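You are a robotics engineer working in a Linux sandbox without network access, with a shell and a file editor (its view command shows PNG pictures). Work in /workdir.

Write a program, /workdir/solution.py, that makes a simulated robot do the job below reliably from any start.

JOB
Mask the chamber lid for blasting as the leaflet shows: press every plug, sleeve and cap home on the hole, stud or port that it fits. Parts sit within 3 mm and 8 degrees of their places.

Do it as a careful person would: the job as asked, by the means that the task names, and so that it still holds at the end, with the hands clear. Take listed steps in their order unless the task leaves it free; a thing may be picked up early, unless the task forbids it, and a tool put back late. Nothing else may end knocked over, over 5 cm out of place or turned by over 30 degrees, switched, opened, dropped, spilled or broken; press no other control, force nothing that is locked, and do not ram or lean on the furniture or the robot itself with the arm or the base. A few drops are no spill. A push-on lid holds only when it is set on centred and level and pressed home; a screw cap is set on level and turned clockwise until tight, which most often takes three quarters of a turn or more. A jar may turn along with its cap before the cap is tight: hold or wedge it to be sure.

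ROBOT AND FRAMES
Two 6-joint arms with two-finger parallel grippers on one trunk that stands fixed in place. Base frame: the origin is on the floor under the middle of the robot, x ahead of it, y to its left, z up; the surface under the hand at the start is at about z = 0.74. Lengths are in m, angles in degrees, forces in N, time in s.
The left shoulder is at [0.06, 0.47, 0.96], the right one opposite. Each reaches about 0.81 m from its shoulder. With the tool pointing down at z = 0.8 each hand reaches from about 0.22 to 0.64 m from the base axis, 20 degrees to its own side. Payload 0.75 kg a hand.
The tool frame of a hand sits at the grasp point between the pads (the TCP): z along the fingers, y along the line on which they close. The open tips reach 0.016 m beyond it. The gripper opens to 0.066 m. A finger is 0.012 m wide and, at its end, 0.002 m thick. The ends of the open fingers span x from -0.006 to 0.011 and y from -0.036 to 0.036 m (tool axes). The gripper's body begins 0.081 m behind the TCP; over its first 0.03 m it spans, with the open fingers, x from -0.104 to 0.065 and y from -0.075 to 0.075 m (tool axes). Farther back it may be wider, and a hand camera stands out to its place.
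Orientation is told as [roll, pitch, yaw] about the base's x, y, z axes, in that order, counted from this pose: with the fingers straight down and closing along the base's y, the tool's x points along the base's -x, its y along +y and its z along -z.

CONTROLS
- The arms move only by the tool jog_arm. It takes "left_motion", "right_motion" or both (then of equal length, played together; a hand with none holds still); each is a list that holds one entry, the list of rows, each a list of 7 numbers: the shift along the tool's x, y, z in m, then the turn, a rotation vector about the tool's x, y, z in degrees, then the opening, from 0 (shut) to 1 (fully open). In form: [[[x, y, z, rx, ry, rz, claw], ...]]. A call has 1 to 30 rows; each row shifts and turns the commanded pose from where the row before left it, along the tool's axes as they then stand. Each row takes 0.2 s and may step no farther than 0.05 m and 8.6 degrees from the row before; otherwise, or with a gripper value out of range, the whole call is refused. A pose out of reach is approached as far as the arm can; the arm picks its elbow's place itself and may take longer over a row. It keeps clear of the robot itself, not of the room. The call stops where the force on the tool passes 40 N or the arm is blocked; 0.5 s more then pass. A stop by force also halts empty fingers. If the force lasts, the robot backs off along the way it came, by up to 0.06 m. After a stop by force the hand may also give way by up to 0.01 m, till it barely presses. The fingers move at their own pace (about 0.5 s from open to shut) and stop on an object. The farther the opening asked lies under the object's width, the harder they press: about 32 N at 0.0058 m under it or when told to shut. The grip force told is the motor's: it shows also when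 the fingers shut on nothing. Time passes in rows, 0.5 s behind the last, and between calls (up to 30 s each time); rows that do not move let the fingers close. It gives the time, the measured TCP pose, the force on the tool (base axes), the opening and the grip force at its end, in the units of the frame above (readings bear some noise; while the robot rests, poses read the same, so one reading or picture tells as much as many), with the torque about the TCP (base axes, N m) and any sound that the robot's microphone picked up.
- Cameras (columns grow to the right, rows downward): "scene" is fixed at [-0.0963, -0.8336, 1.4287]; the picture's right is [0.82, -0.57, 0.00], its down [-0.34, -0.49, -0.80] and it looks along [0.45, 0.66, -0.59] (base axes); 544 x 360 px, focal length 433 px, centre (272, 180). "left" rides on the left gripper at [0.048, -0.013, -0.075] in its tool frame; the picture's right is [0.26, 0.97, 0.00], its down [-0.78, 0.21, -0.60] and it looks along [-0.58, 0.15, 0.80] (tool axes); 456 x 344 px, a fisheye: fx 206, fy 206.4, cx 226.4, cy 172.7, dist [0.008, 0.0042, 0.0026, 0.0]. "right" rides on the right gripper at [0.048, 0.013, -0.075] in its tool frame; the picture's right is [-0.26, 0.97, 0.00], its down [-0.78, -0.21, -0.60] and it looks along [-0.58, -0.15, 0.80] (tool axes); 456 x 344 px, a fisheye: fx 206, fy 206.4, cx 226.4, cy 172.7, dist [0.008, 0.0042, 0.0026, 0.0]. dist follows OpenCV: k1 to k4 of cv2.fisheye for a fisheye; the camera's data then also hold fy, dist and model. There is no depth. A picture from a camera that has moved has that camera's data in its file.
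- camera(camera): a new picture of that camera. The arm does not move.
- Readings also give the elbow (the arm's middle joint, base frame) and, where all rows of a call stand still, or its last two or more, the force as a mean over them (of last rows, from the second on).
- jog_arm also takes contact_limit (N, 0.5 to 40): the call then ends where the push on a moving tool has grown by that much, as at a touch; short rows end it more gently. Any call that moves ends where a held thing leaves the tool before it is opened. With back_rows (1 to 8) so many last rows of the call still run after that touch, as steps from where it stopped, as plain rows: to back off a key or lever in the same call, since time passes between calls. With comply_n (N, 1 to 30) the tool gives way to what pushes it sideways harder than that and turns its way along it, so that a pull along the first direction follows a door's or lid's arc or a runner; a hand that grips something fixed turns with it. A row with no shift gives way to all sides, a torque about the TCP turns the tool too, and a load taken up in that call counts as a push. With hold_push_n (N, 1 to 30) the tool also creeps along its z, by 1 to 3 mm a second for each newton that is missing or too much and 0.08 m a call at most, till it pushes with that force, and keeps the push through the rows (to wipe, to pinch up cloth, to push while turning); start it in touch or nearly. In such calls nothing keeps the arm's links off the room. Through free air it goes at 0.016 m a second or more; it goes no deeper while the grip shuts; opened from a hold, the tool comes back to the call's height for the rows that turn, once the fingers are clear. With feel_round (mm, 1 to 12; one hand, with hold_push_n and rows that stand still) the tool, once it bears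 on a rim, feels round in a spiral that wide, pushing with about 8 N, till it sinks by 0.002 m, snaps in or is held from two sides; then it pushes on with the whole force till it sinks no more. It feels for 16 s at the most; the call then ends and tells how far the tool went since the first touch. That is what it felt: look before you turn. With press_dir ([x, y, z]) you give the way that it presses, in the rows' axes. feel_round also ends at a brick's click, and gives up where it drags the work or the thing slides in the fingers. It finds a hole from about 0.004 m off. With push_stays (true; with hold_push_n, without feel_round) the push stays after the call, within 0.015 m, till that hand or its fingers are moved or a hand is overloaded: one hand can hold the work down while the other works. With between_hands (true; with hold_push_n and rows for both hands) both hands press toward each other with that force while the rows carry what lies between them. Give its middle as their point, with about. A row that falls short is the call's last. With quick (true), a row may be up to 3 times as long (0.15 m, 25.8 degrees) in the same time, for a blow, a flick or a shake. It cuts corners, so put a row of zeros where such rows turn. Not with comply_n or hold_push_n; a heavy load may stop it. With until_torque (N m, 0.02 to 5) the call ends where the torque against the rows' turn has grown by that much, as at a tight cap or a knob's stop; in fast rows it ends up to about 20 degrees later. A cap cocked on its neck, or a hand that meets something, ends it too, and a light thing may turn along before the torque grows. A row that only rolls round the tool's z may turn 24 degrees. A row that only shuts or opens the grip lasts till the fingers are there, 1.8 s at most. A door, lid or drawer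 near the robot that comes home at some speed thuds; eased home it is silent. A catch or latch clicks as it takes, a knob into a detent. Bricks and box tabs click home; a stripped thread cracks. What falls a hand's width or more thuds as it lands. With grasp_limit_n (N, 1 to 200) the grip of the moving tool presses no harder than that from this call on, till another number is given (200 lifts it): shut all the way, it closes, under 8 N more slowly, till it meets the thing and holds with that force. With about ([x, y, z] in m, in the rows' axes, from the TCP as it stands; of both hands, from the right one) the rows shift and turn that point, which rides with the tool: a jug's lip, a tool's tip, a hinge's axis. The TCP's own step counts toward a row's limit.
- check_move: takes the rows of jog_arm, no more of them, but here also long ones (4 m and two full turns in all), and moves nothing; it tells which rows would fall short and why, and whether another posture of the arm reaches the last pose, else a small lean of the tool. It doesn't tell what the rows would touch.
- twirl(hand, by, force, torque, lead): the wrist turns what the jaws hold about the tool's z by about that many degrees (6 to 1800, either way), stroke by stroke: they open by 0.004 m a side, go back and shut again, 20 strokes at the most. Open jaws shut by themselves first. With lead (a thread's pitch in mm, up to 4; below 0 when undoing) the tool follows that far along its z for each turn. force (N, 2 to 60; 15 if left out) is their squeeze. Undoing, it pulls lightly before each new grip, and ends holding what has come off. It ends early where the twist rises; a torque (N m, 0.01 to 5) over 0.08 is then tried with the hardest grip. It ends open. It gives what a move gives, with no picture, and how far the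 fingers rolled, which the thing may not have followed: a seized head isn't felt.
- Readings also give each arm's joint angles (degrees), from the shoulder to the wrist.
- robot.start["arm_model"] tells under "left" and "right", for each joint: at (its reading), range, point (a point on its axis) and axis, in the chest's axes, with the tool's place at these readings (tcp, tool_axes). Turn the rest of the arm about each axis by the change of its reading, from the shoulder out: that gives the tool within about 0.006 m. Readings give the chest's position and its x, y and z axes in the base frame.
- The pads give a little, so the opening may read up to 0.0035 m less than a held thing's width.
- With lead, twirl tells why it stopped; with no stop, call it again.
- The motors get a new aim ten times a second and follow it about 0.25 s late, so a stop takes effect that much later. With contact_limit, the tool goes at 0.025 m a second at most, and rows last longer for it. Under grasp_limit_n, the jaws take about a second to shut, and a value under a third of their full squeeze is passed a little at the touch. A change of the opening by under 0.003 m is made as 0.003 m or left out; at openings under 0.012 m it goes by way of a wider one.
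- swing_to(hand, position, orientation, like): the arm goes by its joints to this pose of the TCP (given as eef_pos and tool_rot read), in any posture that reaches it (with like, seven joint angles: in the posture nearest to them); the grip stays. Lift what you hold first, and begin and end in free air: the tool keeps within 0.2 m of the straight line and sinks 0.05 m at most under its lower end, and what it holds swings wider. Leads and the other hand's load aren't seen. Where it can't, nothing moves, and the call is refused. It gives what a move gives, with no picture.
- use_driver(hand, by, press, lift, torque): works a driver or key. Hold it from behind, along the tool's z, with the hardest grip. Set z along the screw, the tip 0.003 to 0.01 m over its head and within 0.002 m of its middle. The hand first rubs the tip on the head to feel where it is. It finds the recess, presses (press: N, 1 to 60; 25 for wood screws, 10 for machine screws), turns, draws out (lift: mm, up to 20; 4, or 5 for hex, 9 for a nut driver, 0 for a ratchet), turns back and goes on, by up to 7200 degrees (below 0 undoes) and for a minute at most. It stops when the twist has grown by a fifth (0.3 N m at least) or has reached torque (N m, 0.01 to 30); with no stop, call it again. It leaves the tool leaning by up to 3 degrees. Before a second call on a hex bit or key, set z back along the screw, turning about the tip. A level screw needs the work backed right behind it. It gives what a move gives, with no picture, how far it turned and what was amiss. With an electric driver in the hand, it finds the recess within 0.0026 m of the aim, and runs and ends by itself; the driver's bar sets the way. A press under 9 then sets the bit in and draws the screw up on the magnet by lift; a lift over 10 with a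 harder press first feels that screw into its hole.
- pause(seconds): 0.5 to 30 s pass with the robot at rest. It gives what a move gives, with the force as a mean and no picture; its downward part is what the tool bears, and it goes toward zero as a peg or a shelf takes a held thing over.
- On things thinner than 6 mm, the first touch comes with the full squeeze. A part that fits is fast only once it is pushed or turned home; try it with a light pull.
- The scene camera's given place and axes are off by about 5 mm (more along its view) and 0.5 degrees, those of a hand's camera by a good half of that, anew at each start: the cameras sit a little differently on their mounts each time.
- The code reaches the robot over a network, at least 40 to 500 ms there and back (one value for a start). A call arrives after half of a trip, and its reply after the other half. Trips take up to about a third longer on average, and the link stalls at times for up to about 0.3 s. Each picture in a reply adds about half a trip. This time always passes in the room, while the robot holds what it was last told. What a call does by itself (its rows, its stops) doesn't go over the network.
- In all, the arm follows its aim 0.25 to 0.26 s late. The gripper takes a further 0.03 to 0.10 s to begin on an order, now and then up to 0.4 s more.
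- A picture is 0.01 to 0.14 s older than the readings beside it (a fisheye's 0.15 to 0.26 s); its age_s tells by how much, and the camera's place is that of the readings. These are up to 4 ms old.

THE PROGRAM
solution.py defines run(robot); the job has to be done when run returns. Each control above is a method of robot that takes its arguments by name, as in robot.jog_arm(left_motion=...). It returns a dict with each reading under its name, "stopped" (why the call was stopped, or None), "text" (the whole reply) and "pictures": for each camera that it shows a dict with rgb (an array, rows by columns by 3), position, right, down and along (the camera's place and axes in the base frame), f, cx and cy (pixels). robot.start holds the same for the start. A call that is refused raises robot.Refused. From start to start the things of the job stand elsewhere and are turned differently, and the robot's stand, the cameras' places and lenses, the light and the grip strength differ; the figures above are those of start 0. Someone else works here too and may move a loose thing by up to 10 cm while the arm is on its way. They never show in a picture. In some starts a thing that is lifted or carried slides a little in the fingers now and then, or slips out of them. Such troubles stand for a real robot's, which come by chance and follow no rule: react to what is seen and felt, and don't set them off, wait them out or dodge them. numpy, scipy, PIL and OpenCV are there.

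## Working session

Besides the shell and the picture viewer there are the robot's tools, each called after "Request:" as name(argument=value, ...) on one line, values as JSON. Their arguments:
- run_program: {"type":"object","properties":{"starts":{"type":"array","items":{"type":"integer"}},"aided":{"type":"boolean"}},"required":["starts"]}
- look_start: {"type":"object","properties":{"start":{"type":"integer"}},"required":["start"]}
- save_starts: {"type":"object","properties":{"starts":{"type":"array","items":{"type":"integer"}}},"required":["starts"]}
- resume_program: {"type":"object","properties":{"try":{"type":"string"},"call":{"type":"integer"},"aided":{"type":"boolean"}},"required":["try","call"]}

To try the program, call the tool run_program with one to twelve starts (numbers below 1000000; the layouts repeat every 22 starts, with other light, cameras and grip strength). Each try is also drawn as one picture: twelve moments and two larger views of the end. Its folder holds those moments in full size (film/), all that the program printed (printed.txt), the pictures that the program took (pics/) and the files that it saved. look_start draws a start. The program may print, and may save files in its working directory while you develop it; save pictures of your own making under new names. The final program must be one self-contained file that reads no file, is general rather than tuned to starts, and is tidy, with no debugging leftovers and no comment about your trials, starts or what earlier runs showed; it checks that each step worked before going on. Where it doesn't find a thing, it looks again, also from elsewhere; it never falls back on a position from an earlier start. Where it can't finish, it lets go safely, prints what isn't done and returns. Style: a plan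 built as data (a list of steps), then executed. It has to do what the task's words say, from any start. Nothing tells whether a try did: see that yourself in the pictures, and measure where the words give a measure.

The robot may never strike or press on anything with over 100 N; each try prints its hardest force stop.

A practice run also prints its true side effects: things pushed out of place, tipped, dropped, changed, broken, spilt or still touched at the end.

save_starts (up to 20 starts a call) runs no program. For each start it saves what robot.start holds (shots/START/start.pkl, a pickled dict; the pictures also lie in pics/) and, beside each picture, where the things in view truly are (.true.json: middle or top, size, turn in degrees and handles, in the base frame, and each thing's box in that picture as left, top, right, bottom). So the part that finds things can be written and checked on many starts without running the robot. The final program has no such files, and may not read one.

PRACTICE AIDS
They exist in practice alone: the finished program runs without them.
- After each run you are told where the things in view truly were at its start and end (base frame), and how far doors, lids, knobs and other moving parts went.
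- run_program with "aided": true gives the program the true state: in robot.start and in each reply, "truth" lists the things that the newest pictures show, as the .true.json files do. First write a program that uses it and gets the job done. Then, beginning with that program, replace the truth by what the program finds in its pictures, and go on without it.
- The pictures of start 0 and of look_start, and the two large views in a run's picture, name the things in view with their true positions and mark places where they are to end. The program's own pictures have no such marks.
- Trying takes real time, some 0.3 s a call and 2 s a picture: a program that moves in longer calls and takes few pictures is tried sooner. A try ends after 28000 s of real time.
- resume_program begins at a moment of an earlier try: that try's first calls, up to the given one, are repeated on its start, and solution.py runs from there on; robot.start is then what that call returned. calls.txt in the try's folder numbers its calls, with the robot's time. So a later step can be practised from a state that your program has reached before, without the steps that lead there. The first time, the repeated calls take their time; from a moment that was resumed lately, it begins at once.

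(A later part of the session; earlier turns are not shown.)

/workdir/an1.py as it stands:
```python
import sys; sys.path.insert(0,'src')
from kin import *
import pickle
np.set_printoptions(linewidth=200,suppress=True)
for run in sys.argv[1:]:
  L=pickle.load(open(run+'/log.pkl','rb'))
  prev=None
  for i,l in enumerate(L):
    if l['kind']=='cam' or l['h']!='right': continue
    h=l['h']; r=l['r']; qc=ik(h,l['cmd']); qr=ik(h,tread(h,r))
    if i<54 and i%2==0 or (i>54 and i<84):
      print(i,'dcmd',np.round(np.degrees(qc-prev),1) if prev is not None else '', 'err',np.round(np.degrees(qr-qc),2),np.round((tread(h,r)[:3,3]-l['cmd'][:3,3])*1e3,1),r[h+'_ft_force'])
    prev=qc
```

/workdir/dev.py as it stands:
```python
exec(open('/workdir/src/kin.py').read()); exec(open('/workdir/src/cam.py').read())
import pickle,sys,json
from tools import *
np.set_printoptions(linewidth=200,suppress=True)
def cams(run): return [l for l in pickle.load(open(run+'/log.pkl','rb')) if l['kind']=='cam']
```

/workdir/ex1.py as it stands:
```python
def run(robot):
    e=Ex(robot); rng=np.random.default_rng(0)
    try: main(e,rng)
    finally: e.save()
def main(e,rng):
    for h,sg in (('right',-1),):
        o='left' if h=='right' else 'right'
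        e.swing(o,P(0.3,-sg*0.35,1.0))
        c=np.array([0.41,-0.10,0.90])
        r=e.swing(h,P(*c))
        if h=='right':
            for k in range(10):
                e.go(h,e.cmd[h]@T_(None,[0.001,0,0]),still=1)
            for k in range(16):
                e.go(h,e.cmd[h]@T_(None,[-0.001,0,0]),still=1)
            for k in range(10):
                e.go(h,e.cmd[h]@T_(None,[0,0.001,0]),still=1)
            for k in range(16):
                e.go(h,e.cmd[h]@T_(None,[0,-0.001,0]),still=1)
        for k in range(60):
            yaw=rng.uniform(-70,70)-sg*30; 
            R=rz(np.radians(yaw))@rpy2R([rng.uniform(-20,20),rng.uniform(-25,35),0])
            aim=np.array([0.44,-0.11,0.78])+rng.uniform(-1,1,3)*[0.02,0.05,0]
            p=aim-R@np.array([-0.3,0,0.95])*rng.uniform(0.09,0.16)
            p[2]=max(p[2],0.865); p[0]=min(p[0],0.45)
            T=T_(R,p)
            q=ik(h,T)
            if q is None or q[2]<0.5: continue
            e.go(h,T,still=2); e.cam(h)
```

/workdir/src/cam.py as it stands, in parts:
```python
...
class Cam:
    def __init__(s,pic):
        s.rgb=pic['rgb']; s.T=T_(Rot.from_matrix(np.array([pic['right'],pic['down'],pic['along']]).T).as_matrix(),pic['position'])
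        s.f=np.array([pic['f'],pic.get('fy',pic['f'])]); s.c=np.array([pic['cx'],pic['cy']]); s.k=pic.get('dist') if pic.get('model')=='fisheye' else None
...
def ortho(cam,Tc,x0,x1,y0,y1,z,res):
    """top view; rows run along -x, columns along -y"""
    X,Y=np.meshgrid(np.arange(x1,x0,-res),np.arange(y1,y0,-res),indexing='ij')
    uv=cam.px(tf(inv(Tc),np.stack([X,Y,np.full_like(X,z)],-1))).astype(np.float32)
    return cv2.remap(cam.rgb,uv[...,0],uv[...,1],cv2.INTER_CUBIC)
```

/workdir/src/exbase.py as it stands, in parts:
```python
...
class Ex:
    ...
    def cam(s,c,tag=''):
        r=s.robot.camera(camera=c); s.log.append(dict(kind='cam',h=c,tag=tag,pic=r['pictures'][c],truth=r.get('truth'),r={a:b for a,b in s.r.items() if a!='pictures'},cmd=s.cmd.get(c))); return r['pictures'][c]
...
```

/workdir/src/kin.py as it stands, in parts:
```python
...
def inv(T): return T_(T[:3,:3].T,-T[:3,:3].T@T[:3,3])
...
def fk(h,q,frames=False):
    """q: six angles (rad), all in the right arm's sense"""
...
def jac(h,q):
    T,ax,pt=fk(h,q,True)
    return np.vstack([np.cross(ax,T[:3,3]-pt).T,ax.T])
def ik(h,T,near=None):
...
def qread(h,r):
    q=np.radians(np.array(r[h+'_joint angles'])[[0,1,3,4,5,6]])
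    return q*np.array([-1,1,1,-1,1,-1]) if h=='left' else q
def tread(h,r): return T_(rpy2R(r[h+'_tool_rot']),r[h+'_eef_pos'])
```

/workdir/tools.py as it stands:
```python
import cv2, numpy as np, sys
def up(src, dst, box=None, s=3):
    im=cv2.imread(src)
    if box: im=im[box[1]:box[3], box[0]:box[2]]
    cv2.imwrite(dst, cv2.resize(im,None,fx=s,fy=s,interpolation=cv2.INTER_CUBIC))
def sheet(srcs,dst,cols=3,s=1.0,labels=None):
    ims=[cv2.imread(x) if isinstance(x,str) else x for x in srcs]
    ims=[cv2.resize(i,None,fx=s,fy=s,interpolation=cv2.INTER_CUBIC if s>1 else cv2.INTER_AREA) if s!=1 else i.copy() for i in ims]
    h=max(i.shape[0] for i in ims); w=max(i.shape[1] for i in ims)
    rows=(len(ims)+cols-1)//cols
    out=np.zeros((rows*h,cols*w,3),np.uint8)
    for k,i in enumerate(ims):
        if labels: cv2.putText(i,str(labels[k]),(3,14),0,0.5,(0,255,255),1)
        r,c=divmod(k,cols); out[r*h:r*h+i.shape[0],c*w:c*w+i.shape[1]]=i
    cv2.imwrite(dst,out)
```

```bash
cd /workdir
cat > t_lid.py <<'EOF'
from dev import *
def classes(rgb):
    f=cv2.GaussianBlur(rgb.astype(np.float32),(0,0),.7); mx=f.max(2); mn=f.min(2)
    blue=np.clip(((f[...,2]-f[...,0])/(f[...,2]+10)-.12)/.15,0,1)
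    dark=np.clip((75-mx)/25,0,1)*(1-blue); dark=np.maximum(dark,mx<35)
    pale=(1-dark)*(1-blue)*np.clip((mn/(mx+1)-.55)/.15,0,1)
    return pale-blue*(1-dark)
def lidscore(cam,res=.004):
    x0,x1,y0,y1=.2,.8,-.6,.6
    c=classes(cam.rgb).astype(np.float32); keep=cam.rgb; cam.rgb=c; o=ortho(cam,cam.T,x0,x1,y0,y1,.777,res); cam.rgb=keep
    X,Y=np.meshgrid(np.arange(45,-46,-1)*res,np.arange(45,-46,-1)*res,indexing='ij'); S=[]
    for a in np.radians(np.arange(-24,25,3)):
        u=np.cos(a)*X+np.sin(a)*Y; v=-np.sin(a)*X+np.cos(a)*Y; d=np.maximum(abs(u)-.07,abs(v)-.12)
        K=(d<0)/(d<0).sum()-((d>0.004)&(d<.028))/((d>0.004)&(d<.028)).sum()
        S.append(cv2.filter2D(o,-1,K.astype(np.float32),borderType=cv2.BORDER_CONSTANT))
    return np.array(S)
def best(S,res=.004):
    a,i,j=np.unravel_index(S.argmax(),S.shape); return np.round([.8-i*res,.6-j*res,-24+3*a,S.max()],3)
if __name__=='__main__':
  for s in range(26):
    d=pickle.load(open(f'shots/{s}/start.pkl','rb'))
    S=[lidscore(Cam(d['pictures'][c])) for c in ('scene','left','right')]
    lf=[t for t in json.load(open(f'shots/{s}/pics/000_scene.true.json'))['things'] if t['name']=='leaflet']
    print(s,*[best(x) for x in S],'|',best(sum(S)),(lf[0]['centre'][:2],lf[0]['yaw']) if lf else '')
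EOF
python3 t_lid.py
```

```text
0 [ 0.432 -0.128 -3.     1.499] [ 0.436 -0.176 -3.     1.188] [ 0.424 -0.128 -3.     1.419] | [ 0.432 -0.128 -3.     3.671] ([0.64, -0.417], -91.0)
1 [ 0.536 -0.044 -3.     1.718] [ 0.508 -0.036  0.     0.971] [ 0.724 -0.244  9.     1.133] | [ 0.532 -0.048  0.     2.87 ] ([0.754, -0.335], -86.0)
2 [ 0.424 -0.048  0.     1.832] [ 0.444 -0.088  3.     1.418] [ 0.42  -0.052 -9.     1.584] | [ 0.424 -0.048 -3.     4.018] 
3 [ 0.436 -0.188  0.     1.312] [ 0.436 -0.208  0.     1.304] [ 0.46  -0.216  3.     1.589] | [ 0.44  -0.204 -3.     3.281] 
4 [0.504 0.248 0.    1.015] [0.488 0.276 0.    1.165] [0.204 0.22  3.    0.716] | [0.492 0.268 0.    2.313] 
5 [ 0.488 -0.156  0.     1.872] [ 0.476 -0.136 -6.     0.937] [ 0.488 -0.124  3.     1.446] | [ 0.488 -0.136  0.     3.607] ([0.714, -0.425], -90.0)
6 [ 0.5   -0.04   0.     1.492] [ 0.484 -0.064  3.     1.018] [ 0.492 -0.036  0.     1.066] | [ 0.492 -0.04   0.     3.097] 
7 [0.544 0.02  0.    1.933] [0.544 0.004 3.    1.05 ] [ 0.688 -0.188  0.     0.943] | [ 0.54   0.008 -3.     3.513] 
8 [ 0.488 -0.036  0.     0.996] [ 0.468 -0.06  -3.     1.151] [ 0.496 -0.04   0.     0.844] | [ 0.48  -0.036 -6.     2.465] ([0.667, -0.253], -90.0)
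9 [ 0.568 -0.368 -6.     0.919] [0.452 0.032 0.    1.407] [0.412 0.02  6.    1.246] | [0.424 0.02  0.    2.914] ([0.617, -0.278], -96.0)
10 [ 0.484 -0.048  0.     1.805] [ 0.46  -0.036  0.     1.085] [ 0.468 -0.044  0.     1.163] | [ 0.472 -0.04  -3.     3.307] 
11 [0.5   0.068 0.    1.459] [0.476 0.06  3.    1.397] [0.476 0.052 0.    1.076] | [0.48  0.06  0.    3.148] 
12 [ 0.44  -0.144  0.     1.926] [ 0.444 -0.112  0.     1.167] [ 0.452 -0.14  -3.     1.878] | [ 0.444 -0.14   0.     4.389] ([0.664, -0.425], -90.0)
13 [0.396 0.068 3.    1.328] [0.396 0.076 0.    1.463] [0.388 0.084 3.    1.342] | [0.392 0.072 0.    3.921] ([0.61, -0.206], -90.0)
14 [ 0.44   0.016 -3.     1.57 ] [0.44  0.028 0.    1.595] [0.44  0.012 3.    1.308] | [0.44  0.02  0.    4.235] ([0.664, -0.251], -88.0)
15 [ 0.436  0.024 -3.     1.823] [0.44  0.028 0.    1.439] [0.444 0.004 6.    1.421] | [0.44  0.024 0.    4.293] ([0.648, -0.283], -90.0)
16 [ 0.496 -0.236  0.     1.937] [ 0.224  0.48  -3.     0.842] [ 0.5   -0.26  -3.     1.229] | [ 0.496 -0.244  0.     3.051] ([0.703, -0.542], -91.0)
17 [ 0.412 -0.068 -3.     1.499] [ 0.428 -0.064 -3.     1.132] [ 0.416 -0.08  -9.     1.543] | [ 0.416 -0.072 -3.     3.927] ([0.66, -0.334], -90.0)
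18 [ 0.492 -0.052  0.     1.705] [ 0.492 -0.008  0.     1.101] [ 0.492 -0.048  0.     1.345] | [ 0.492 -0.048  0.     3.498] 
19 [ 0.484  0.012 -3.     1.161] [ 0.252  0.48  -3.     0.879] [0.48  0.016 6.    1.057] | [0.484 0.016 0.    2.615] ([0.694, -0.277], -89.0)
20 [0.544 0.02  0.    1.588] [0.536 0.048 0.    1.146] [ 0.728 -0.164 -3.     1.137] | [0.54  0.02  3.    2.858] 
21 [ 0.448 -0.136 -3.     1.887] [ 0.436 -0.168  3.     1.047] [ 0.42  -0.132  3.     1.702] | [ 0.432 -0.136  0.     3.59 ] ([0.668, -0.393], -90.0)
22 [ 0.452 -0.144 -3.     1.463] [ 0.44  -0.176  3.     1.162] [ 0.408 -0.136  0.     1.465] | [ 0.44  -0.144  0.     2.824] 
23 [ 0.556 -0.044  0.     1.841] [0.228 0.476 3.    0.813] [ 0.728 -0.252  9.     1.177] | [ 0.552 -0.048 -3.     2.926] 
24 [ 0.444 -0.052  0.     1.787] [ 0.428 -0.068  3.     1.138] [ 0.424 -0.056 -9.     1.641] | [ 0.432 -0.052  0.     3.907] 
25 [ 0.428 -0.176  0.     1.419] [ 0.436 -0.208 -3.     1.186] [ 0.436 -0.22   3.     1.739] | [ 0.432 -0.208  3.     3.59 ] ([0.653, -0.411], -90.0)
```

```bash
cd /workdir; cat > an3.py <<'EOF'
from dev import *
h='right'
A=[pickle.load(open(f'runs/006_start{s}/log.pkl','rb')) for s in (0,22)]
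for L in A:
    G=[l for l in L if l['kind']=='go']
    d=np.array([np.degrees(ik(h,tread(h,l['r']))-qread(h,l['r'])) for l in G]); print('ik-joint',d.mean(0).round(3),d.std(0).round(3))
    d=np.array([(fk(h,qread(h,l['r']))[:3,3]-tread(h,l['r'])[:3,3])*1e3 for l in G]); print('fk-pos',d.mean(0).round(3),d.std(0).round(3))
    d=np.array([Rot.from_matrix(fk(h,qread(h,l['r']))[:3,:3]@tread(h,l['r'])[:3,:3].T).as_rotvec(degrees=True) for l in G]); print('fk-rot',d.mean(0).round(3),d.std(0).round(3))
    C=[l for l in L if l['kind']=='cam']
    X=np.array([inv(tread(h,l['r']))@Cam(l['pic']).T for l in C]); print('cam pos sd',X[:,:3,3].std(0)*1e3,X[:,:3,3].mean(0)*1e3,'rot sd',(Rot.from_matrix(X[:,:3,:3])*Rot.from_matrix(X[0,:3,:3]).inv()).as_rotvec(degrees=True).std(0))
    X=np.array([inv(fk(h,qread(h,l['r'])))@Cam(l['pic']).T for l in C]); print('cam vs joints',X[:,:3,3].std(0)*1e3,'rot sd',(Rot.from_matrix(X[:,:3,:3])*Rot.from_matrix(X[0,:3,:3]).inv()).as_rotvec(degrees=True).std(0))
for l in A[0][2:54:1][14:40]: print(l['r'][h+'_joint angles'],np.degrees(ik(h,l['cmd'])).round(2),l['r'][h+'_eef_pos'])
# stiffness
L=A[0]+A[1]; E=[];T=[]
for l in L:
    if l['kind']=='go':
        r=l['r']; q=qread(h,r); T.append(jac(h,q).T@np.r_[r[h+'_ft_force'],r[h+'_moment']]); E.append(ik(h,l['cmd'])-q)
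E=np.array(E);T=np.array(T)
for j in range(6):
    p=np.polyfit(E[:,j],T[:,j],1); print(j,p.round(2),(T[:,j]-np.polyval(p,E[:,j])).std().round(3),T[:,j].std().round(2))
EOF
python3 an3.py
```

```text
ik-joint [ 0.008 -0.019  0.024 -0.008 -0.048  0.068] [0.037 0.039 0.062 0.045 0.055 0.054]
fk-pos [-0.026 -0.091 -0.043] [0.239 0.249 0.313]
fk-rot [-0.024  0.036  0.055] [0.043 0.043 0.04 ]
cam pos sd [0.16469712 0.17341172 0.2087698 ] [ 47.82220971  12.64862689 -74.84233123] rot sd [0.04465323 0.05611513 0.04729987]
cam vs joints [0.27542269 0.20674218 0.2904666 ] rot sd [0.04490247 0.0619202  0.05516316]
ik-joint [-0.004 -0.025  0.037 -0.02  -0.044  0.055] [0.038 0.041 0.064 0.051 0.06  0.05 ]
fk-pos [-0.086  0.072 -0.044] [0.261 0.284 0.316]
fk-rot [-0.01   0.039  0.052] [0.048 0.056 0.038]
cam pos sd [0.15741693 0.13644008 0.15818156] [ 47.78319417  12.62734711 -74.88309909] rot sd [0.06147144 0.0617961  0.03391479]
cam vs joints [0.22397146 0.23221235 0.26794387] rot sd [0.05945701 0.07281229 0.05153526]
[47.1, 34.9, 0.0, 72.4, 0.1, 74.9, 47.1] [47.   33.67 71.17  0.   75.16 47.  ] [0.3997, -0.104, 0.8833]
[47.1, 34.9, 0.0, 72.1, 0.1, 75.1, 47.1] [46.92 33.82 70.92  0.   75.27 46.92] [0.4004, -0.1036, 0.885]
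[47.1, 34.9, 0.0, 71.7, 0.1, 75.3, 47.0] [46.84 33.96 70.67  0.   75.37 46.84] [0.4013, -0.1024, 0.8868]
[47.1, 34.9, 0.0, 71.6, 0.1, 75.3, 47.0] [46.76 34.11 70.41  0.   75.48 46.76] [0.4016, -0.1021, 0.8872]
[47.1, 34.9, 0.0, 71.3, 0.1, 75.4, 46.8] [46.67 34.25 70.16  0.   75.59 46.67] [0.4022, -0.1016, 0.8884]
[46.9, 34.9, 0.0, 71.0, 0.1, 75.6, 46.7] [46.59 34.4  69.91  0.   75.7  46.59] [0.404, -0.1017, 0.8902]
[46.9, 34.9, 0.0, 70.9, 0.1, 75.6, 46.6] [46.51 34.54 69.65  0.   75.81 46.51] [0.4044, -0.1016, 0.8905]
[46.8, 35.3, 0.0, 70.3, 0.1, 75.8, 46.5] [46.43 34.69 69.39  0.   75.92 46.43] [0.4066, -0.1009, 0.8905]
[46.8, 35.4, 0.0, 70.2, 0.1, 75.8, 46.5] [46.35 34.84 69.13  0.   76.03 46.35] [0.407, -0.1007, 0.8901]
[46.6, 35.5, 0.0, 69.9, 0.1, 76.0, 46.4] [46.27 34.99 68.87  0.   76.14 46.27] [0.4082, -0.1013, 0.8906]
[46.6, 35.6, 0.0, 69.7, 0.1, 76.1, 46.3] [46.19 35.13 68.61  0.   76.26 46.19] [0.4087, -0.1009, 0.8903]
[46.4, 35.8, 0.0, 69.4, 0.1, 76.2, 46.2] [46.1  35.28 68.34  0.   76.37 46.1 ] [0.4102, -0.1011, 0.8904]
[46.4, 35.9, 0.0, 69.3, 0.1, 76.2, 46.2] [46.18 35.44 68.07  0.   76.49 46.18] [0.4103, -0.101, 0.8899]
[46.4, 36.1, 0.0, 68.9, 0.1, 76.4, 46.2] [46.26 35.6  67.79  0.   76.61 46.26] [0.4112, -0.1003, 0.8904]
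[46.4, 36.3, 0.0, 68.5, 0.1, 76.6, 46.2] [46.34 35.76 67.51  0.   76.73 46.34] [0.4118, -0.0998, 0.89]
[46.4, 36.4, 0.0, 68.2, 0.1, 76.7, 46.2] [46.41 35.92 67.23  0.   76.85 46.41] [0.4121, -0.0991, 0.8905]
[46.4, 36.6, 0.0, 68.0, 0.1, 76.8, 46.2] [46.49 36.08 66.95  0.   76.98 46.49] [0.4126, -0.0986, 0.8901]
[46.4, 36.8, 0.0, 67.7, 0.1, 77.0, 46.2] [46.57 36.24 66.66  0.   77.1  46.57] [0.4133, -0.0979, 0.8905]
[46.4, 36.8, 0.0, 67.6, 0.1, 77.0, 46.2] [46.64 36.4  66.38  0.   77.22 46.64] [0.4133, -0.0979, 0.8905]
[46.4, 37.1, 0.0, 67.0, 0.1, 77.2, 46.3] [46.72 36.56 66.09  0.   77.35 46.72] [0.4143, -0.0968, 0.8903]
[46.4, 37.2, 0.0, 66.8, 0.1, 77.4, 46.4] [46.79 36.72 65.8   0.   77.48 46.79] [0.4147, -0.0963, 0.8903]
[46.4, 37.2, 0.0, 66.8, 0.1, 77.4, 46.4] [46.87 36.89 65.51  0.   77.6  46.87] [0.4147, -0.0963, 0.8903]
[46.4, 37.2, 0.0, 66.8, 0.1, 77.4, 46.4] [46.79 36.72 65.8   0.   77.48 46.79] [0.4147, -0.0963, 0.8903]
[46.4, 37.2, 0.0, 66.8, 0.1, 77.4, 46.4] [46.72 36.56 66.09  0.   77.35 46.72] [0.4147, -0.0963, 0.8903]
[46.4, 37.2, 0.0, 66.8, 0.1, 77.3, 46.4] [46.64 36.4  66.38  0.   77.22 46.64] [0.415, -0.096, 0.8903]
[46.4, 37.3, 0.0, 67.0, 0.1, 77.0, 46.4] [46.57 36.24 66.66  0.   77.1  46.57] [0.4147, -0.0964, 0.889]
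0 [-17.37  -0.04] 0.293 0.31
1 [14.1   0.42] 0.466 0.49
2 [-135.94   -1.31] 0.683 1.38
3 [4.03 0.01] 0.113 0.11
4 [124.36   0.01] 0.832 0.99
5 [-5.48  0.02] 0.032 0.04
```

```bash
cd /workdir; mkdir -p old; mv src/*.py old/; sed -i 's#/workdir/src/#/workdir/old/#g' dev.py; cp dev.py old/dev_old.py; mv ba.py ba2.py an1.py an2.py an3.py t_lid.py ex1.py old/
cat > src/10_geometry.py <<'EOF'
"""Masks the chamber lid: plugs, sleeves and caps are found, turned upright and pressed home."""
import itertools
from dataclasses import dataclass, field

import cv2
import numpy as np
from scipy.spatial.transform import Rotation

MM = 0.001
DEG = np.pi / 180
EX, EY, EZ = np.eye(3)


# ---------------------------------------------------------------- rigid geometry

def unit(v):
    v = np.asarray(v, float)
    return v / (np.linalg.norm(v, axis=-1, keepdims=True) + 1e-12)


def rot(vector):
    """Rotation matrix of a rotation vector."""
    return cv2.Rodrigues(np.asarray(vector, float))[0]


def rotvec(matrix):
    return Rotation.from_matrix(matrix).as_rotvec()


def frame(rotation=None, position=None):
    T = np.eye(4)
    if rotation is not None:
        T[:3, :3] = rotation
    if position is not None:
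        T[:3, 3] = position
    return T


def inverse(T):
    return frame(T[:3, :3].T, -T[:3, :3].T @ T[:3, 3])


def apply(T, points):
    return np.asarray(points, float) @ T[:3, :3].T + T[:3, 3]


def shifted(T, offset):
    return frame(T[:3, :3], T[:3, 3] + offset)


def twist(x):
    """Frame of six numbers: a rotation vector and a shift."""
    return frame(rot(x[:3]), x[3:6])


def untwist(T):
    return np.r_[rotvec(T[:3, :3]), T[:3, 3]]


def angle_between(a, b):
    return float(np.arccos(np.clip(unit(a) @ unit(b), -1, 1)))


def turn_onto(a, b):
    """The least rotation that takes direction a to direction b."""
    return rot(unit(np.cross(a, b)) * angle_between(a, b))


def heading(angle):
    return np.array([np.cos(angle), np.sin(angle), 0.0])


def blend(A, B, share):
    """The frame that lies this share of the way from A to B."""
    turn = rot(share * rotvec(A[:3, :3].T @ B[:3, :3]))
    return frame(A[:3, :3] @ turn, A[:3, 3] + share * (B[:3, 3] - A[:3, 3]))


def circle(radius, count, z=0.0):
    a = np.arange(count) * 2 * np.pi / count
    return np.stack([radius * np.cos(a), radius * np.sin(a), np.full(count, z)], 1)


# ---------------------------------------------------------------- arm kinematics
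# Joints: waist, shoulder, elbow, forearm roll, wrist pitch, wrist roll, all in the right arm's sense.

TOOL_DOWN = np.diag([-1.0, 1.0, -1.0])
SHOULDER = {"left": np.array([0.06, 0.47, 0.96]), "right": np.array([0.06, -0.47, 0.96])}
JOINT_SENSE = {"left": np.array([-1, 1, 1, -1, 1, -1]), "right": np.ones(6)}
JOINT_AXIS = (2, 1, 1, 2, 1, 2)
UPPER_ARM, FOREARM, HAND_LENGTH = np.array([0.05955, 0.0, 0.3]), 0.3, 0.1998
LINKS = (np.zeros(3), UPPER_ARM, np.zeros(3), FOREARM * EZ, np.zeros(3), HAND_LENGTH * EZ)


def chain(side, q):
    """The tool's frame, and each joint's axis and a point on it."""
    R, p = np.eye(3), SHOULDER[side]
    axes, points = [], []
    for angle, axis, link in zip(q, JOINT_AXIS, LINKS):
        axes.append(R[:, axis])
        points.append(p)
        R = R @ rot(angle * np.eye(3)[axis])
        p = p + R @ link
    return frame(R, p), np.array(axes), np.array(points)


def forward(side, q):
    return chain(side, q)[0]


def jacobian(side, q):
    """Rows: the TCP's shift, then the tool's turn, for each joint's turn."""
    T, axes, points = chain(side, q)
    return np.vstack([np.cross(axes, T[:3, 3] - points).T, axes.T])


def joints_for(side, T):
    """Elbow-up joint angles for a tool frame, or None where it is out of reach."""
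    wrist = T[:3, 3] - HAND_LENGTH * T[:3, 2] - SHOULDER[side]
    upper, crank = np.linalg.norm(UPPER_ARM), np.arctan2(UPPER_ARM[0], UPPER_ARM[2])
    cosine = (wrist @ wrist - upper ** 2 - FOREARM ** 2) / (2 * upper * FOREARM)
    if abs(cosine) >= 1:
        return None
    bend = np.arccos(cosine)
    waist = np.arctan2(wrist[1], wrist[0])
    lift = np.arctan2(np.hypot(wrist[0], wrist[1]), wrist[2])
    lift -= np.arctan2(FOREARM * np.sin(bend), upper + FOREARM * cosine)
    M = (rot(waist * EZ) @ rot((lift + bend) * EY)).T @ T[:3, :3]
    return np.array([waist, lift - crank, bend + crank, np.arctan2(M[1, 2], M[0, 2]),
                     np.arccos(np.clip(M[2, 2], -1, 1)), np.arctan2(M[2, 1], -M[2, 0])])


def gravity_torque(side, q):
    """Roughly what each joint carries of the arm's own weight (N m)."""
    T, axes, points = chain(side, q)
    masses = ((0.4 * points[1] + 0.6 * points[2], 0.8, 2), ((points[2] + points[4]) / 2, 0.7, 3),
              (T[:3, 3] - 0.11 * T[:3, 2], 0.9, 6))
    torque = np.zeros(6)
    for centre, mass, carriers in masses:
        moments = np.cross(centre - points[:carriers], -9.8 * mass * EZ)
        torque[:carriers] += (axes[:carriers] * moments).sum(1)
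    return torque
EOF
cat > src/20_picture.py <<'EOF'


# ---------------------------------------------------------------- pictures

CAMERA_MOUNT = {
    "left": frame(Rotation.from_matrix([[0.2556, -0.7757, -0.5771], [0.9668, 0.2049, 0.1528],
                                        [0.0, -0.597, 0.8023]]).as_matrix(), [0.048, -0.0125, -0.075]),
    "right": frame(Rotation.from_matrix([[-0.2556, -0.7757, -0.5771], [0.9668, -0.2049, -0.1528],
                                         [0.0, -0.597, 0.8023]]).as_matrix(), [0.048, 0.0125, -0.075]),
}
FISHEYE_RIM = 222


class Picture:
    """A picture with its lens; `pose` is the camera's frame in the base frame as best known."""

    def __init__(self, data):
        self.rgb = np.ascontiguousarray(data["rgb"])
        axes = np.array([data["right"], data["down"], data["along"]]).T
        self.pose = frame(Rotation.from_matrix(axes).as_matrix(), data["position"])
        self.focal = np.array([data["f"], data.get("fy", data["f"])])
        self.centre = np.array([data["cx"], data["cy"]]) - 0.5
        self.dist = data["dist"] if data.get("model") == "fisheye" else None
        self.smooth = cv2.GaussianBlur(self.rgb.astype(np.float32), (0, 0), 0.6)
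        self.hidden = np.zeros(self.rgb.shape[:2], np.uint8)
        if self.dist is not None:
            rows, columns = np.indices(self.hidden.shape)
            self.hidden[np.hypot(columns - self.centre[0], rows - self.centre[1]) > FISHEYE_RIM] = 1

    def _stretch(self, angle):
        k, square = self.dist, angle * angle
        return 1 + square * (k[0] + square * (k[1] + square * (k[2] + square * k[3])))

    def pixel(self, points):
        """Pixels of points in the camera's frame."""
        if self.dist is None:
            return points[..., :2] / np.maximum(points[..., 2:], 1e-6) * self.focal + self.centre
        radius = np.hypot(points[..., 0], points[..., 1]) + 1e-12
        angle = np.arctan2(radius, points[..., 2])
        return points[..., :2] * (angle * self._stretch(angle) / radius)[..., None] * self.focal + self.centre

    def project(self, points):
        """Pixels of points in the base frame."""
        return self.pixel(apply(inverse(self.pose), points))

    def ray(self, pixels):
        """Directions, in the base frame, in which these pixels look."""
        flat = (np.asarray(pixels, float) - self.centre) / self.focal
        radius = np.linalg.norm(flat, axis=-1, keepdims=True) + 1e-12
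        angle = np.arctan(radius)
        if self.dist is not None:
            for _ in range(8):
                angle = radius / self._stretch(angle)
        return np.concatenate([flat * np.sin(angle) / radius, np.cos(angle)], -1) @ self.pose[:3, :3].T

    def on_level(self, pixels, z):
        """Where these pixels' rays meet the height z."""
        rays = self.ray(pixels)
        return self.pose[:3, 3] + rays * (z - self.pose[2, 3]) / np.minimum(rays[..., 2:], -1e-3)

    def shows(self, pixels):
        """Whether these pixels lie in the picture and clear of the hand."""
        height, width = self.hidden.shape
        u, v = np.round(np.clip(pixels, -1, 9999)).astype(int).T
        inside = (u >= 3) & (u < width - 3) & (v >= 3) & (v < height - 3)
        return inside & (self.hidden[np.clip(v, 0, height - 1), np.clip(u, 0, width - 1)] == 0)

    def sample(self, image, pixels):
        pixels = pixels.astype(np.float32)
        return cv2.remap(image, pixels[..., 0], pixels[..., 1], cv2.INTER_LINEAR)

    def hide_dark(self):
        """Marks the black hand and arms as hidden."""
        dark = cv2.morphologyEx((self.smooth.max(2) < 48).astype(np.uint8), cv2.MORPH_OPEN, np.ones((3, 3)))
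        _, labels, stats, _ = cv2.connectedComponentsWithStats(dark)
        self.hidden |= cv2.dilate(dark & (stats[labels, cv2.CC_STAT_AREA] > 1500), np.ones((7, 7)))


def find_edges(picture, image, pixels, normals, reach, least):
    """Looks along each normal for the steepest fall of `image`; gives the offsets and which are sound."""
    steps = np.arange(-reach - 1.5, reach + 1.51, 0.5)
    line = (pixels[:, None] + steps[None, :, None] * normals[:, None]).astype(np.float32)
    profile = cv2.remap(image, line[..., 0], line[..., 1], cv2.INTER_CUBIC)
    fall, steps = profile[:, :-4] - profile[:, 4:], steps[2:-2]
    best = 1 + (fall * np.exp(-0.5 * (steps / reach) ** 2))[:, 1:-1].argmax(1)
    before, peak, after = (fall[np.arange(len(best)), best + k] for k in (-1, 0, 1))
    offsets = steps[best] + 0.5 * np.clip(0.5 * (before - after) / np.minimum(before - 2 * peak + after, -1e-6), -1, 1)
    sound = (peak > least) & (peak >= before) & (peak >= after)
    return offsets, sound & picture.shows(pixels + offsets[:, None] * normals)


def edge_slopes(picture, T, points, normals):
    """How far each point's pixel moves along its normal for a small twist of the frame T (in the camera's)."""
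    base = picture.pixel(apply(T, points))
    return np.stack([((picture.pixel(apply(T @ twist(1e-5 * e), points)) - base) * normals).sum(1) / 1e-5
                     for e in np.eye(6)], 1)
EOF
cat > src/30_lid.py <<'EOF'


# ---------------------------------------------------------------- the lid
# The lid's frame: origin in the middle of its top, x away from the robot, y along its length, z up.

BENCH_Z = 0.74
LID_HEIGHT = 0.036
LID_HALF, LID_CORNER = np.array([0.07, 0.12]), 0.015
PORT_SLANT = 28 * DEG
EDGE_NOISE, EDGE_BLOOM = 0.5, 0.35


@dataclass(eq=False)
class Seat:
    """A hole, stud or port; `pose` is its mouth in the lid's frame, z outward."""
    kind: str
    pose: np.ndarray
    rings: tuple = ()
    filled: bool = False


def lid_seats():
    seats = [Seat("small plug", frame(None, [x, y, 0]), ((3.55 * MM, -1),))
             for x in (0.054, -0.054) for y in (0.104, -0.104)]
    seats += [Seat("large plug", frame(None, [-0.048, y, 0]), ((5.9 * MM, -1),)) for y in (0, 0.052, -0.052)]
    seats += [Seat("wide cap", frame(None, [0.038, y, 0.0305]), ((12 * MM, -1), (20 * MM, 1)))
              for y in (0.036, -0.036)]
    seats += [Seat("narrow cap", frame(rot(-s * PORT_SLANT * EX), [0.006, s * 0.111, 0.0356]),
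                   ((8 * MM, -1), (15 * MM, 1))) for s in (1, -1)]
    return seats


def lid_edges(seats):
    """Points on the lid's visible edges, with the way from bright to dark and the face's normal."""
    points, outward = [], []
    inner = LID_HALF - LID_CORNER
    for s in (1, -1):
        points += [[s * LID_HALF[0], y, 0] for y in np.linspace(-inner[1], inner[1], 36)]
        points += [[x, s * LID_HALF[1], 0] for x in np.linspace(-inner[0], inner[0], 20)]
        outward += [s * EX] * 36 + [s * EY] * 20
    for way in circle(1, 24):
        if abs(way[:2]).min() > 0.1:
            points.append(np.r_[np.sign(way[:2]) * inner, 0] + LID_CORNER * way)
            outward.append(way)
    faces = [EZ] * len(points)
    for seat in seats:
        for radius, sense in () if seat.filled else seat.rings:
            ways = circle(1, 10 if radius < 0.007 else 16) @ seat.pose[:3, :3].T
            points += list(seat.pose[:3, 3] + radius * ways)
            outward += list(sense * ways)
            faces += [seat.pose[:3, 2]] * len(ways)
    return np.array(points), np.array(outward), np.array(faces)


def paleness(picture):
    """Near 1 on white and grey, near -1 on the blue mat, 0 on the rest."""
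    rgb = picture.smooth
    top, bottom = rgb.max(2), rgb.min(2)
    blue = np.clip(((rgb[..., 2] - rgb[..., 0]) / (rgb[..., 2] + 10) - 0.12) / 0.15, 0, 1)
    lit = (1 - np.clip((75 - top) / 25, 0, 1) * (1 - blue)) * (top > 35) * (picture.hidden == 0)
    grey = np.clip((bottom / (top + 1) - 0.55) / 0.15, 0, 1)
    return (lit * ((1 - blue) * grey - blue)).astype(np.float32)


def spot_lid(pictures, middle, half, turn=0.0, turns=24 * DEG, cell=0.004):
    """Searches the bench for a pale plate of the lid's size; gives its frame and a score of up to 2."""
    z = BENCH_Z + LID_HEIGHT
    axes = [m + np.arange(-h - 0.16, h + 0.16, cell) for m, h in zip(middle, half)]
    grid = np.stack([*np.meshgrid(*axes, indexing="ij"), np.full((len(axes[0]), len(axes[1])), z)], -1)
    view = sum(p.sample(paleness(p), p.project(grid)) for p in pictures) / len(pictures)
    allowed = (abs(grid[..., :2] - middle[:2]) <= half).all(-1)
    span = np.arange(-int(0.17 / cell), int(0.17 / cell) + 1) * cell
    patch = np.stack(np.meshgrid(span, span, indexing="ij"), -1)
    found = []
    for angle in turn + np.arange(-turns, turns + 1e-6, 2 * DEG):
        gap = (abs(patch @ rot(angle * EZ)[:2, :2]) - LID_HALF).max(-1)
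        plate, border = gap < 0, (gap > 0.004) & (gap < 0.028)
        kernel = (plate / plate.sum() - border / border.sum()).astype(np.float32)
        score = cv2.filter2D(view, -1, kernel, borderType=cv2.BORDER_CONSTANT) * allowed
        at = np.unravel_index(score.argmax(), score.shape)
        found.append((frame(rot(angle * EZ), grid[at]), float(score[at])))
    return max(found, key=lambda item: item[1])


def fit_lid(picture, seats, guess, spread, reaches):
    """Fits the lid's edges in a picture, starting from `guess`, the lid's frame in the camera's.

    `spread` is the guess's covariance. Gives the frame, the information that the picture holds on it,
    and the share of the visible edge points that agree.
    """
    points, outward, faces = lid_edges(seats)
    white = picture.smooth.min(2)
    prior = np.zeros((7, 7))
    prior[:6, :6], prior[6, 6] = np.linalg.inv(spread), 1 / 0.15 ** 2
    T, bloom = guess, EDGE_BLOOM
    for reach in reaches:
        pixels = picture.pixel(apply(T, points))
        along = picture.pixel(apply(T, points + 1e-4 * np.cross(faces, outward))) - pixels
        normals = unit(along[:, ::-1] * [-1, 1])
        facing = (unit(inverse(T)[:3, 3] - points) * faces).sum(1) > 0.12
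        visible = facing & picture.shows(pixels)
        if reach > 6:
            visible &= (abs(points[:, :2]) > LID_HALF - LID_CORNER / 2).any(1) & (points[:, 2] == 0)
        offsets, sound = find_edges(picture, white, pixels, normals, reach, 18)
        use = sound & visible
        J = np.c_[edge_slopes(picture, T, points[use], normals[use]), np.ones(use.sum())]
        drift, step = np.r_[untwist(inverse(guess) @ T), bloom - EDGE_BLOOM], np.zeros(7)
        for scale in (reach, reach / 2, reach / 4, reach / 5, reach / 5):
            miss = offsets[use] - bloom - J @ step
            weights = 1 / (1 + (miss / max(scale, 0.4)) ** 2) ** 2 / max(EDGE_NOISE, reach / 3) ** 2
            information = J.T @ (J * weights[:, None])
            step = np.linalg.solve(information + prior, J.T @ (weights * (offsets[use] - bloom)) - prior @ drift)
        T, bloom = T @ twist(step), bloom + step[6]
    information[6, 6] += prior[6, 6]
    information = information[:6, :6] - np.outer(information[:6, 6], information[6, :6]) / information[6, 6]
    return T, information, (abs(miss) < 0.8).sum() / max(visible.sum(), 60)


class Calibration:
    """The lid's place, and each arm's joint offsets and camera mount, fitted to the views of the lid."""

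    ARM_SPREAD = np.r_[np.array([2.5, 1.5, 1.5, 5, 2, 2]) * DEG, [0.3 * DEG] * 3, [2.5 * MM] * 3]
    FLOOR = np.diag(np.r_[[0.08 * DEG] * 3, [0.25 * MM] * 3] ** 2)
    SLOT = {"left": 4, "right": 16}

    def __init__(self, lid):
        self.start = np.r_[rotvec(lid[:3, :3])[2], lid[:3, 3], np.zeros(24)]
        self.prior = np.diag(np.r_[5 * DEG, 0.02, 0.02, 0.004, self.ARM_SPREAD, self.ARM_SPREAD] ** -2.0)
        self.x = self.start.copy()
        self.covariance = np.linalg.inv(self.prior)
        self.views = []

    def lid(self, x=None):
        x = self.x if x is None else x
        return frame(rot(x[0] * EZ), x[1:4])

    def offsets(self, side, x=None):
        return (self.x if x is None else x)[self.SLOT[side]:][:6]

    def mount(self, side, x=None):
        return CAMERA_MOUNT[side] @ twist((self.x if x is None else x)[self.SLOT[side] + 6:])

    def tool(self, side, q, x=None):
        """The tool's true frame at these joint readings."""
        return forward(side, q + self.offsets(side, x))

    def _lid_in_camera(self, side, q, x):
        return inverse(self.tool(side, q, x) @ self.mount(side, x)) @ self.lid(x)

    def _linearised(self, side, q):
        T = self._lid_in_camera(side, q, self.x)
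        back, J = inverse(T), np.zeros((6, len(self.x)))
        for k in (*range(4), *range(self.SLOT[side], self.SLOT[side] + 12)):
            D = back @ self._lid_in_camera(side, q, self.x + 1e-6 * np.eye(len(self.x))[k])
            J[:, k] = np.array([D[2, 1], D[0, 2], D[1, 0], *D[:3, 3]]) / 1e-6
        return T, J

    def expect(self, side, q):
        """The lid's frame in the camera's at these joint readings, and its covariance."""
        T, J = self._linearised(side, q)
        return T, J @ self.covariance @ J.T + self.FLOOR

    def add(self, side, q, T, information):
        weight = np.linalg.inv(np.linalg.inv(information + np.eye(6)) + self.FLOOR)
        self.views.append((side, q, T, weight))
        for _ in range(2):
            H, g = self.prior.copy(), self.prior @ (self.start - self.x)
            for side, q, T, weight in self.views:
                expected, J = self._linearised(side, q)
                miss = untwist(inverse(expected) @ T)
                weight = weight / (1 + (miss @ weight @ miss / 40) * (len(self.views) > 4))
                H += J.T @ weight @ J
                g += J.T @ weight @ miss
            self.covariance = np.linalg.inv(H)
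            self.x = self.x + self.covariance @ g
EOF
cat > dev.py <<'EOF'
import glob,pickle,sys,json,time
for _f in sorted(glob.glob('/workdir/src/*.py')): exec(compile(open(_f).read(),_f,'exec'))
from tools import *
np.set_printoptions(linewidth=200,suppress=True)
def load(run): return pickle.load(open(run+'/log.pkl','rb'))
def cams(run): return [l for l in load(run) if l['kind']=='cam']
def tread(h,r): return frame(Rotation.from_euler('xyz',r[h+'_tool_rot'],degrees=True).as_matrix()@TOOL_DOWN,r[h+'_eef_pos'])
def dots(p,uv,s=2,im=None,col=(0,0,255),r=1):
    if im is None: im=cv2.resize(p.rgb[...,::-1],None,fx=s,fy=s,interpolation=cv2.INTER_CUBIC)
    for u in uv:
        if abs(u).max()<2000: cv2.circle(im,(int((u[0]*s+(s-1)/2)*16),int((u[1]*s+(s-1)/2)*16)),int(16*r),col,-1,cv2.LINE_AA,4)
    return im
EOF
cat > t1.py <<'EOF'
from dev import *
for run in ('runs/006_start0','runs/006_start22'):
    L=cams(run); seats=lid_seats()
    cal=Calibration(frame(rot(0*EZ),[.432,-.128,.776])); h='right'; out=[]
    X=np.mean([untwist(inverse(CAMERA_MOUNT[h])@inverse(tread(h,l['r']))@Picture(l['pic']).pose) for l in L],0); print(X[:3]/DEG,X[3:]/MM)
    for l in L[3:20]:
        t=time.time()
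        p=Picture(l['pic']); p.hide_dark(); q=joints_for(h,tread(h,l['r']))
        T,S=cal.expect(h,q); sd=np.sqrt(np.trace(S[3:,3:])+.01*np.trace(S[:3,:3])); T0=T
        if sd>.003:
            p.pose=cal.lid()@inverse(T); W,sc=spot_lid([p],cal.lid()[:3,3],np.array([.05,.05]),cal.x[0],10*DEG,.003); T=inverse(p.pose)@W; re=[14,10,7,5,3,2]
        else: re=[5,3,2]
        T,I,sh=fit_lid(p,seats,T,S*4,re)
        if sh>.5: cal.add(h,q,T,I)
        e=untwist(inverse(T0)@T)
        print(round(sd/MM,1),round(sh,2),(e[:3]/DEG).round(2),(e[3:]/MM).round(1),round(time.time()-t,2))
    print(cal.x[:4],cal.offsets(h)/DEG,cal.x[-6:])
EOF
python3 t1.py
```

```text
[ 0.03340497  0.03994243 -0.00149917] [0.18915409 0.01331392 0.20640313]
52.4 0.65 [ 3.28  3.42 -2.96] [ 5.7 -7.6  1.2] 0.1
2.9 0.58 [ 0.37  0.17 -0.02] [ 0.1  0.3 -0.7] 0.04
2.4 0.63 [ 0.02  0.21 -0.12] [-1.6  1.1  0.3] 0.04
1.1 0.62 [-0.15  0.06  0.02] [0.1 0.3 0. ] 0.05
0.7 0.61 [0.05 0.02 0.05] [ 0.1  0.  -0.2] 0.05
0.9 0.64 [ 0.04 -0.03 -0.05] [ 0.4 -0.1  0. ] 0.05
0.8 0.73 [0.02 0.03 0.02] [ 0.2 -0.3 -0.1] 0.06
1.0 0.61 [ 0.05 -0.06  0.04] [0.5 0.1 0.2] 0.07
0.6 0.62 [0.05 0.   0.02] [-0.3 -0.2  0. ] 0.08
0.8 0.59 [-0.04  0.14 -0.05] [ 0.3 -0.4  0.2] 0.07
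0.7 0.63 [ 0.02 -0.   -0.05] [-0.1 -0.3 -0.3] 0.07
0.6 0.66 [-0.02  0.11  0.03] [0.1 0.1 0.1] 0.08
0.6 0.63 [0.05 0.02 0.01] [-0.3 -0.2 -0.1] 0.08
0.6 0.65 [ 0.01 -0.04  0.08] [-0.1 -0.1 -0.2] 0.08
0.6 0.58 [0.03 0.09 0.02] [-0.  0. -0.] 0.09
0.6 0.6 [0.02 0.06 0.02] [-0.1  0.  -0.2] 0.09
0.6 0.7 [0.15 0.09 0.02] [0.2 0.3 0.1] 0.1
[ 0.01134855  0.44583766 -0.1383615   0.77695873] [ 2.17917053  0.33559631 -0.54541787 -4.75864373 -0.53994534 -0.8349034 ] [ 0.0020709  -0.00220587 -0.0017747  -0.00101731  0.00122146 -0.00177304]
[-0.04937905 -0.0435088  -0.00356455] [0.17854753 0.07227474 0.19946182]
52.3 0.69 [ 3.24  3.49 -2.97] [ 5.1 -9.   2. ] 0.1
2.9 0.61 [0.56 0.38 0.08] [-0.   0.1 -0.5] 0.05
2.3 0.69 [-0.03  0.08 -0.1 ] [-0.2  0.5 -1. ] 0.05
1.0 0.66 [-0.09  0.17  0.05] [ 0.2 -0.2 -0.4] 0.05
0.7 0.68 [ 0.1   0.06 -0.03] [-0.  -0.1 -0.1] 0.06
0.9 0.64 [ 0.1   0.04 -0.12] [ 0.3 -0.3  0. ] 0.06
0.8 0.73 [ 0.15  0.08 -0.05] [-0.   0.2 -0.1] 0.06
1.0 0.59 [ 0.03 -0.06 -0.12] [-0.1 -0.3  0.3] 0.06
0.6 0.71 [ 0.03 -0.06 -0.02] [-0.  -0.2  0.2] 0.07
0.8 0.63 [-0.03 -0.01 -0.07] [ 0.  -0.1  0.1] 0.07
0.7 0.65 [ 0.    0.02 -0.06] [-0.  -0.4 -0.3] 0.07
0.6 0.7 [-0.02  0.02  0.01] [-0.1 -0.   0.3] 0.08
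0.6 0.69 [ 0.04 -0.02  0.03] [-0.1 -0.3  0.1] 0.09
0.6 0.65 [ 0.04 -0.   -0.  ] [ 0.  -0.2 -0.2] 0.09
0.6 0.65 [-0.06  0.06 -0.02] [-0.1 -0.4  0.1] 0.09
0.6 0.61 [-0.01  0.06  0.01] [ 0.1 -0.1  0.2] 0.1
0.6 0.69 [ 0.04  0.05 -0.01] [0.2 0.1 0. ] 0.12
[ 0.0114815   0.4456678  -0.13849824  0.7755064 ] [ 2.17529779  0.45893515 -0.50591786 -4.74886218 -0.62193594 -0.83606393] [-0.0019333  -0.00497609 -0.00428459  0.00064089  0.0014274  -0.00046255]
```

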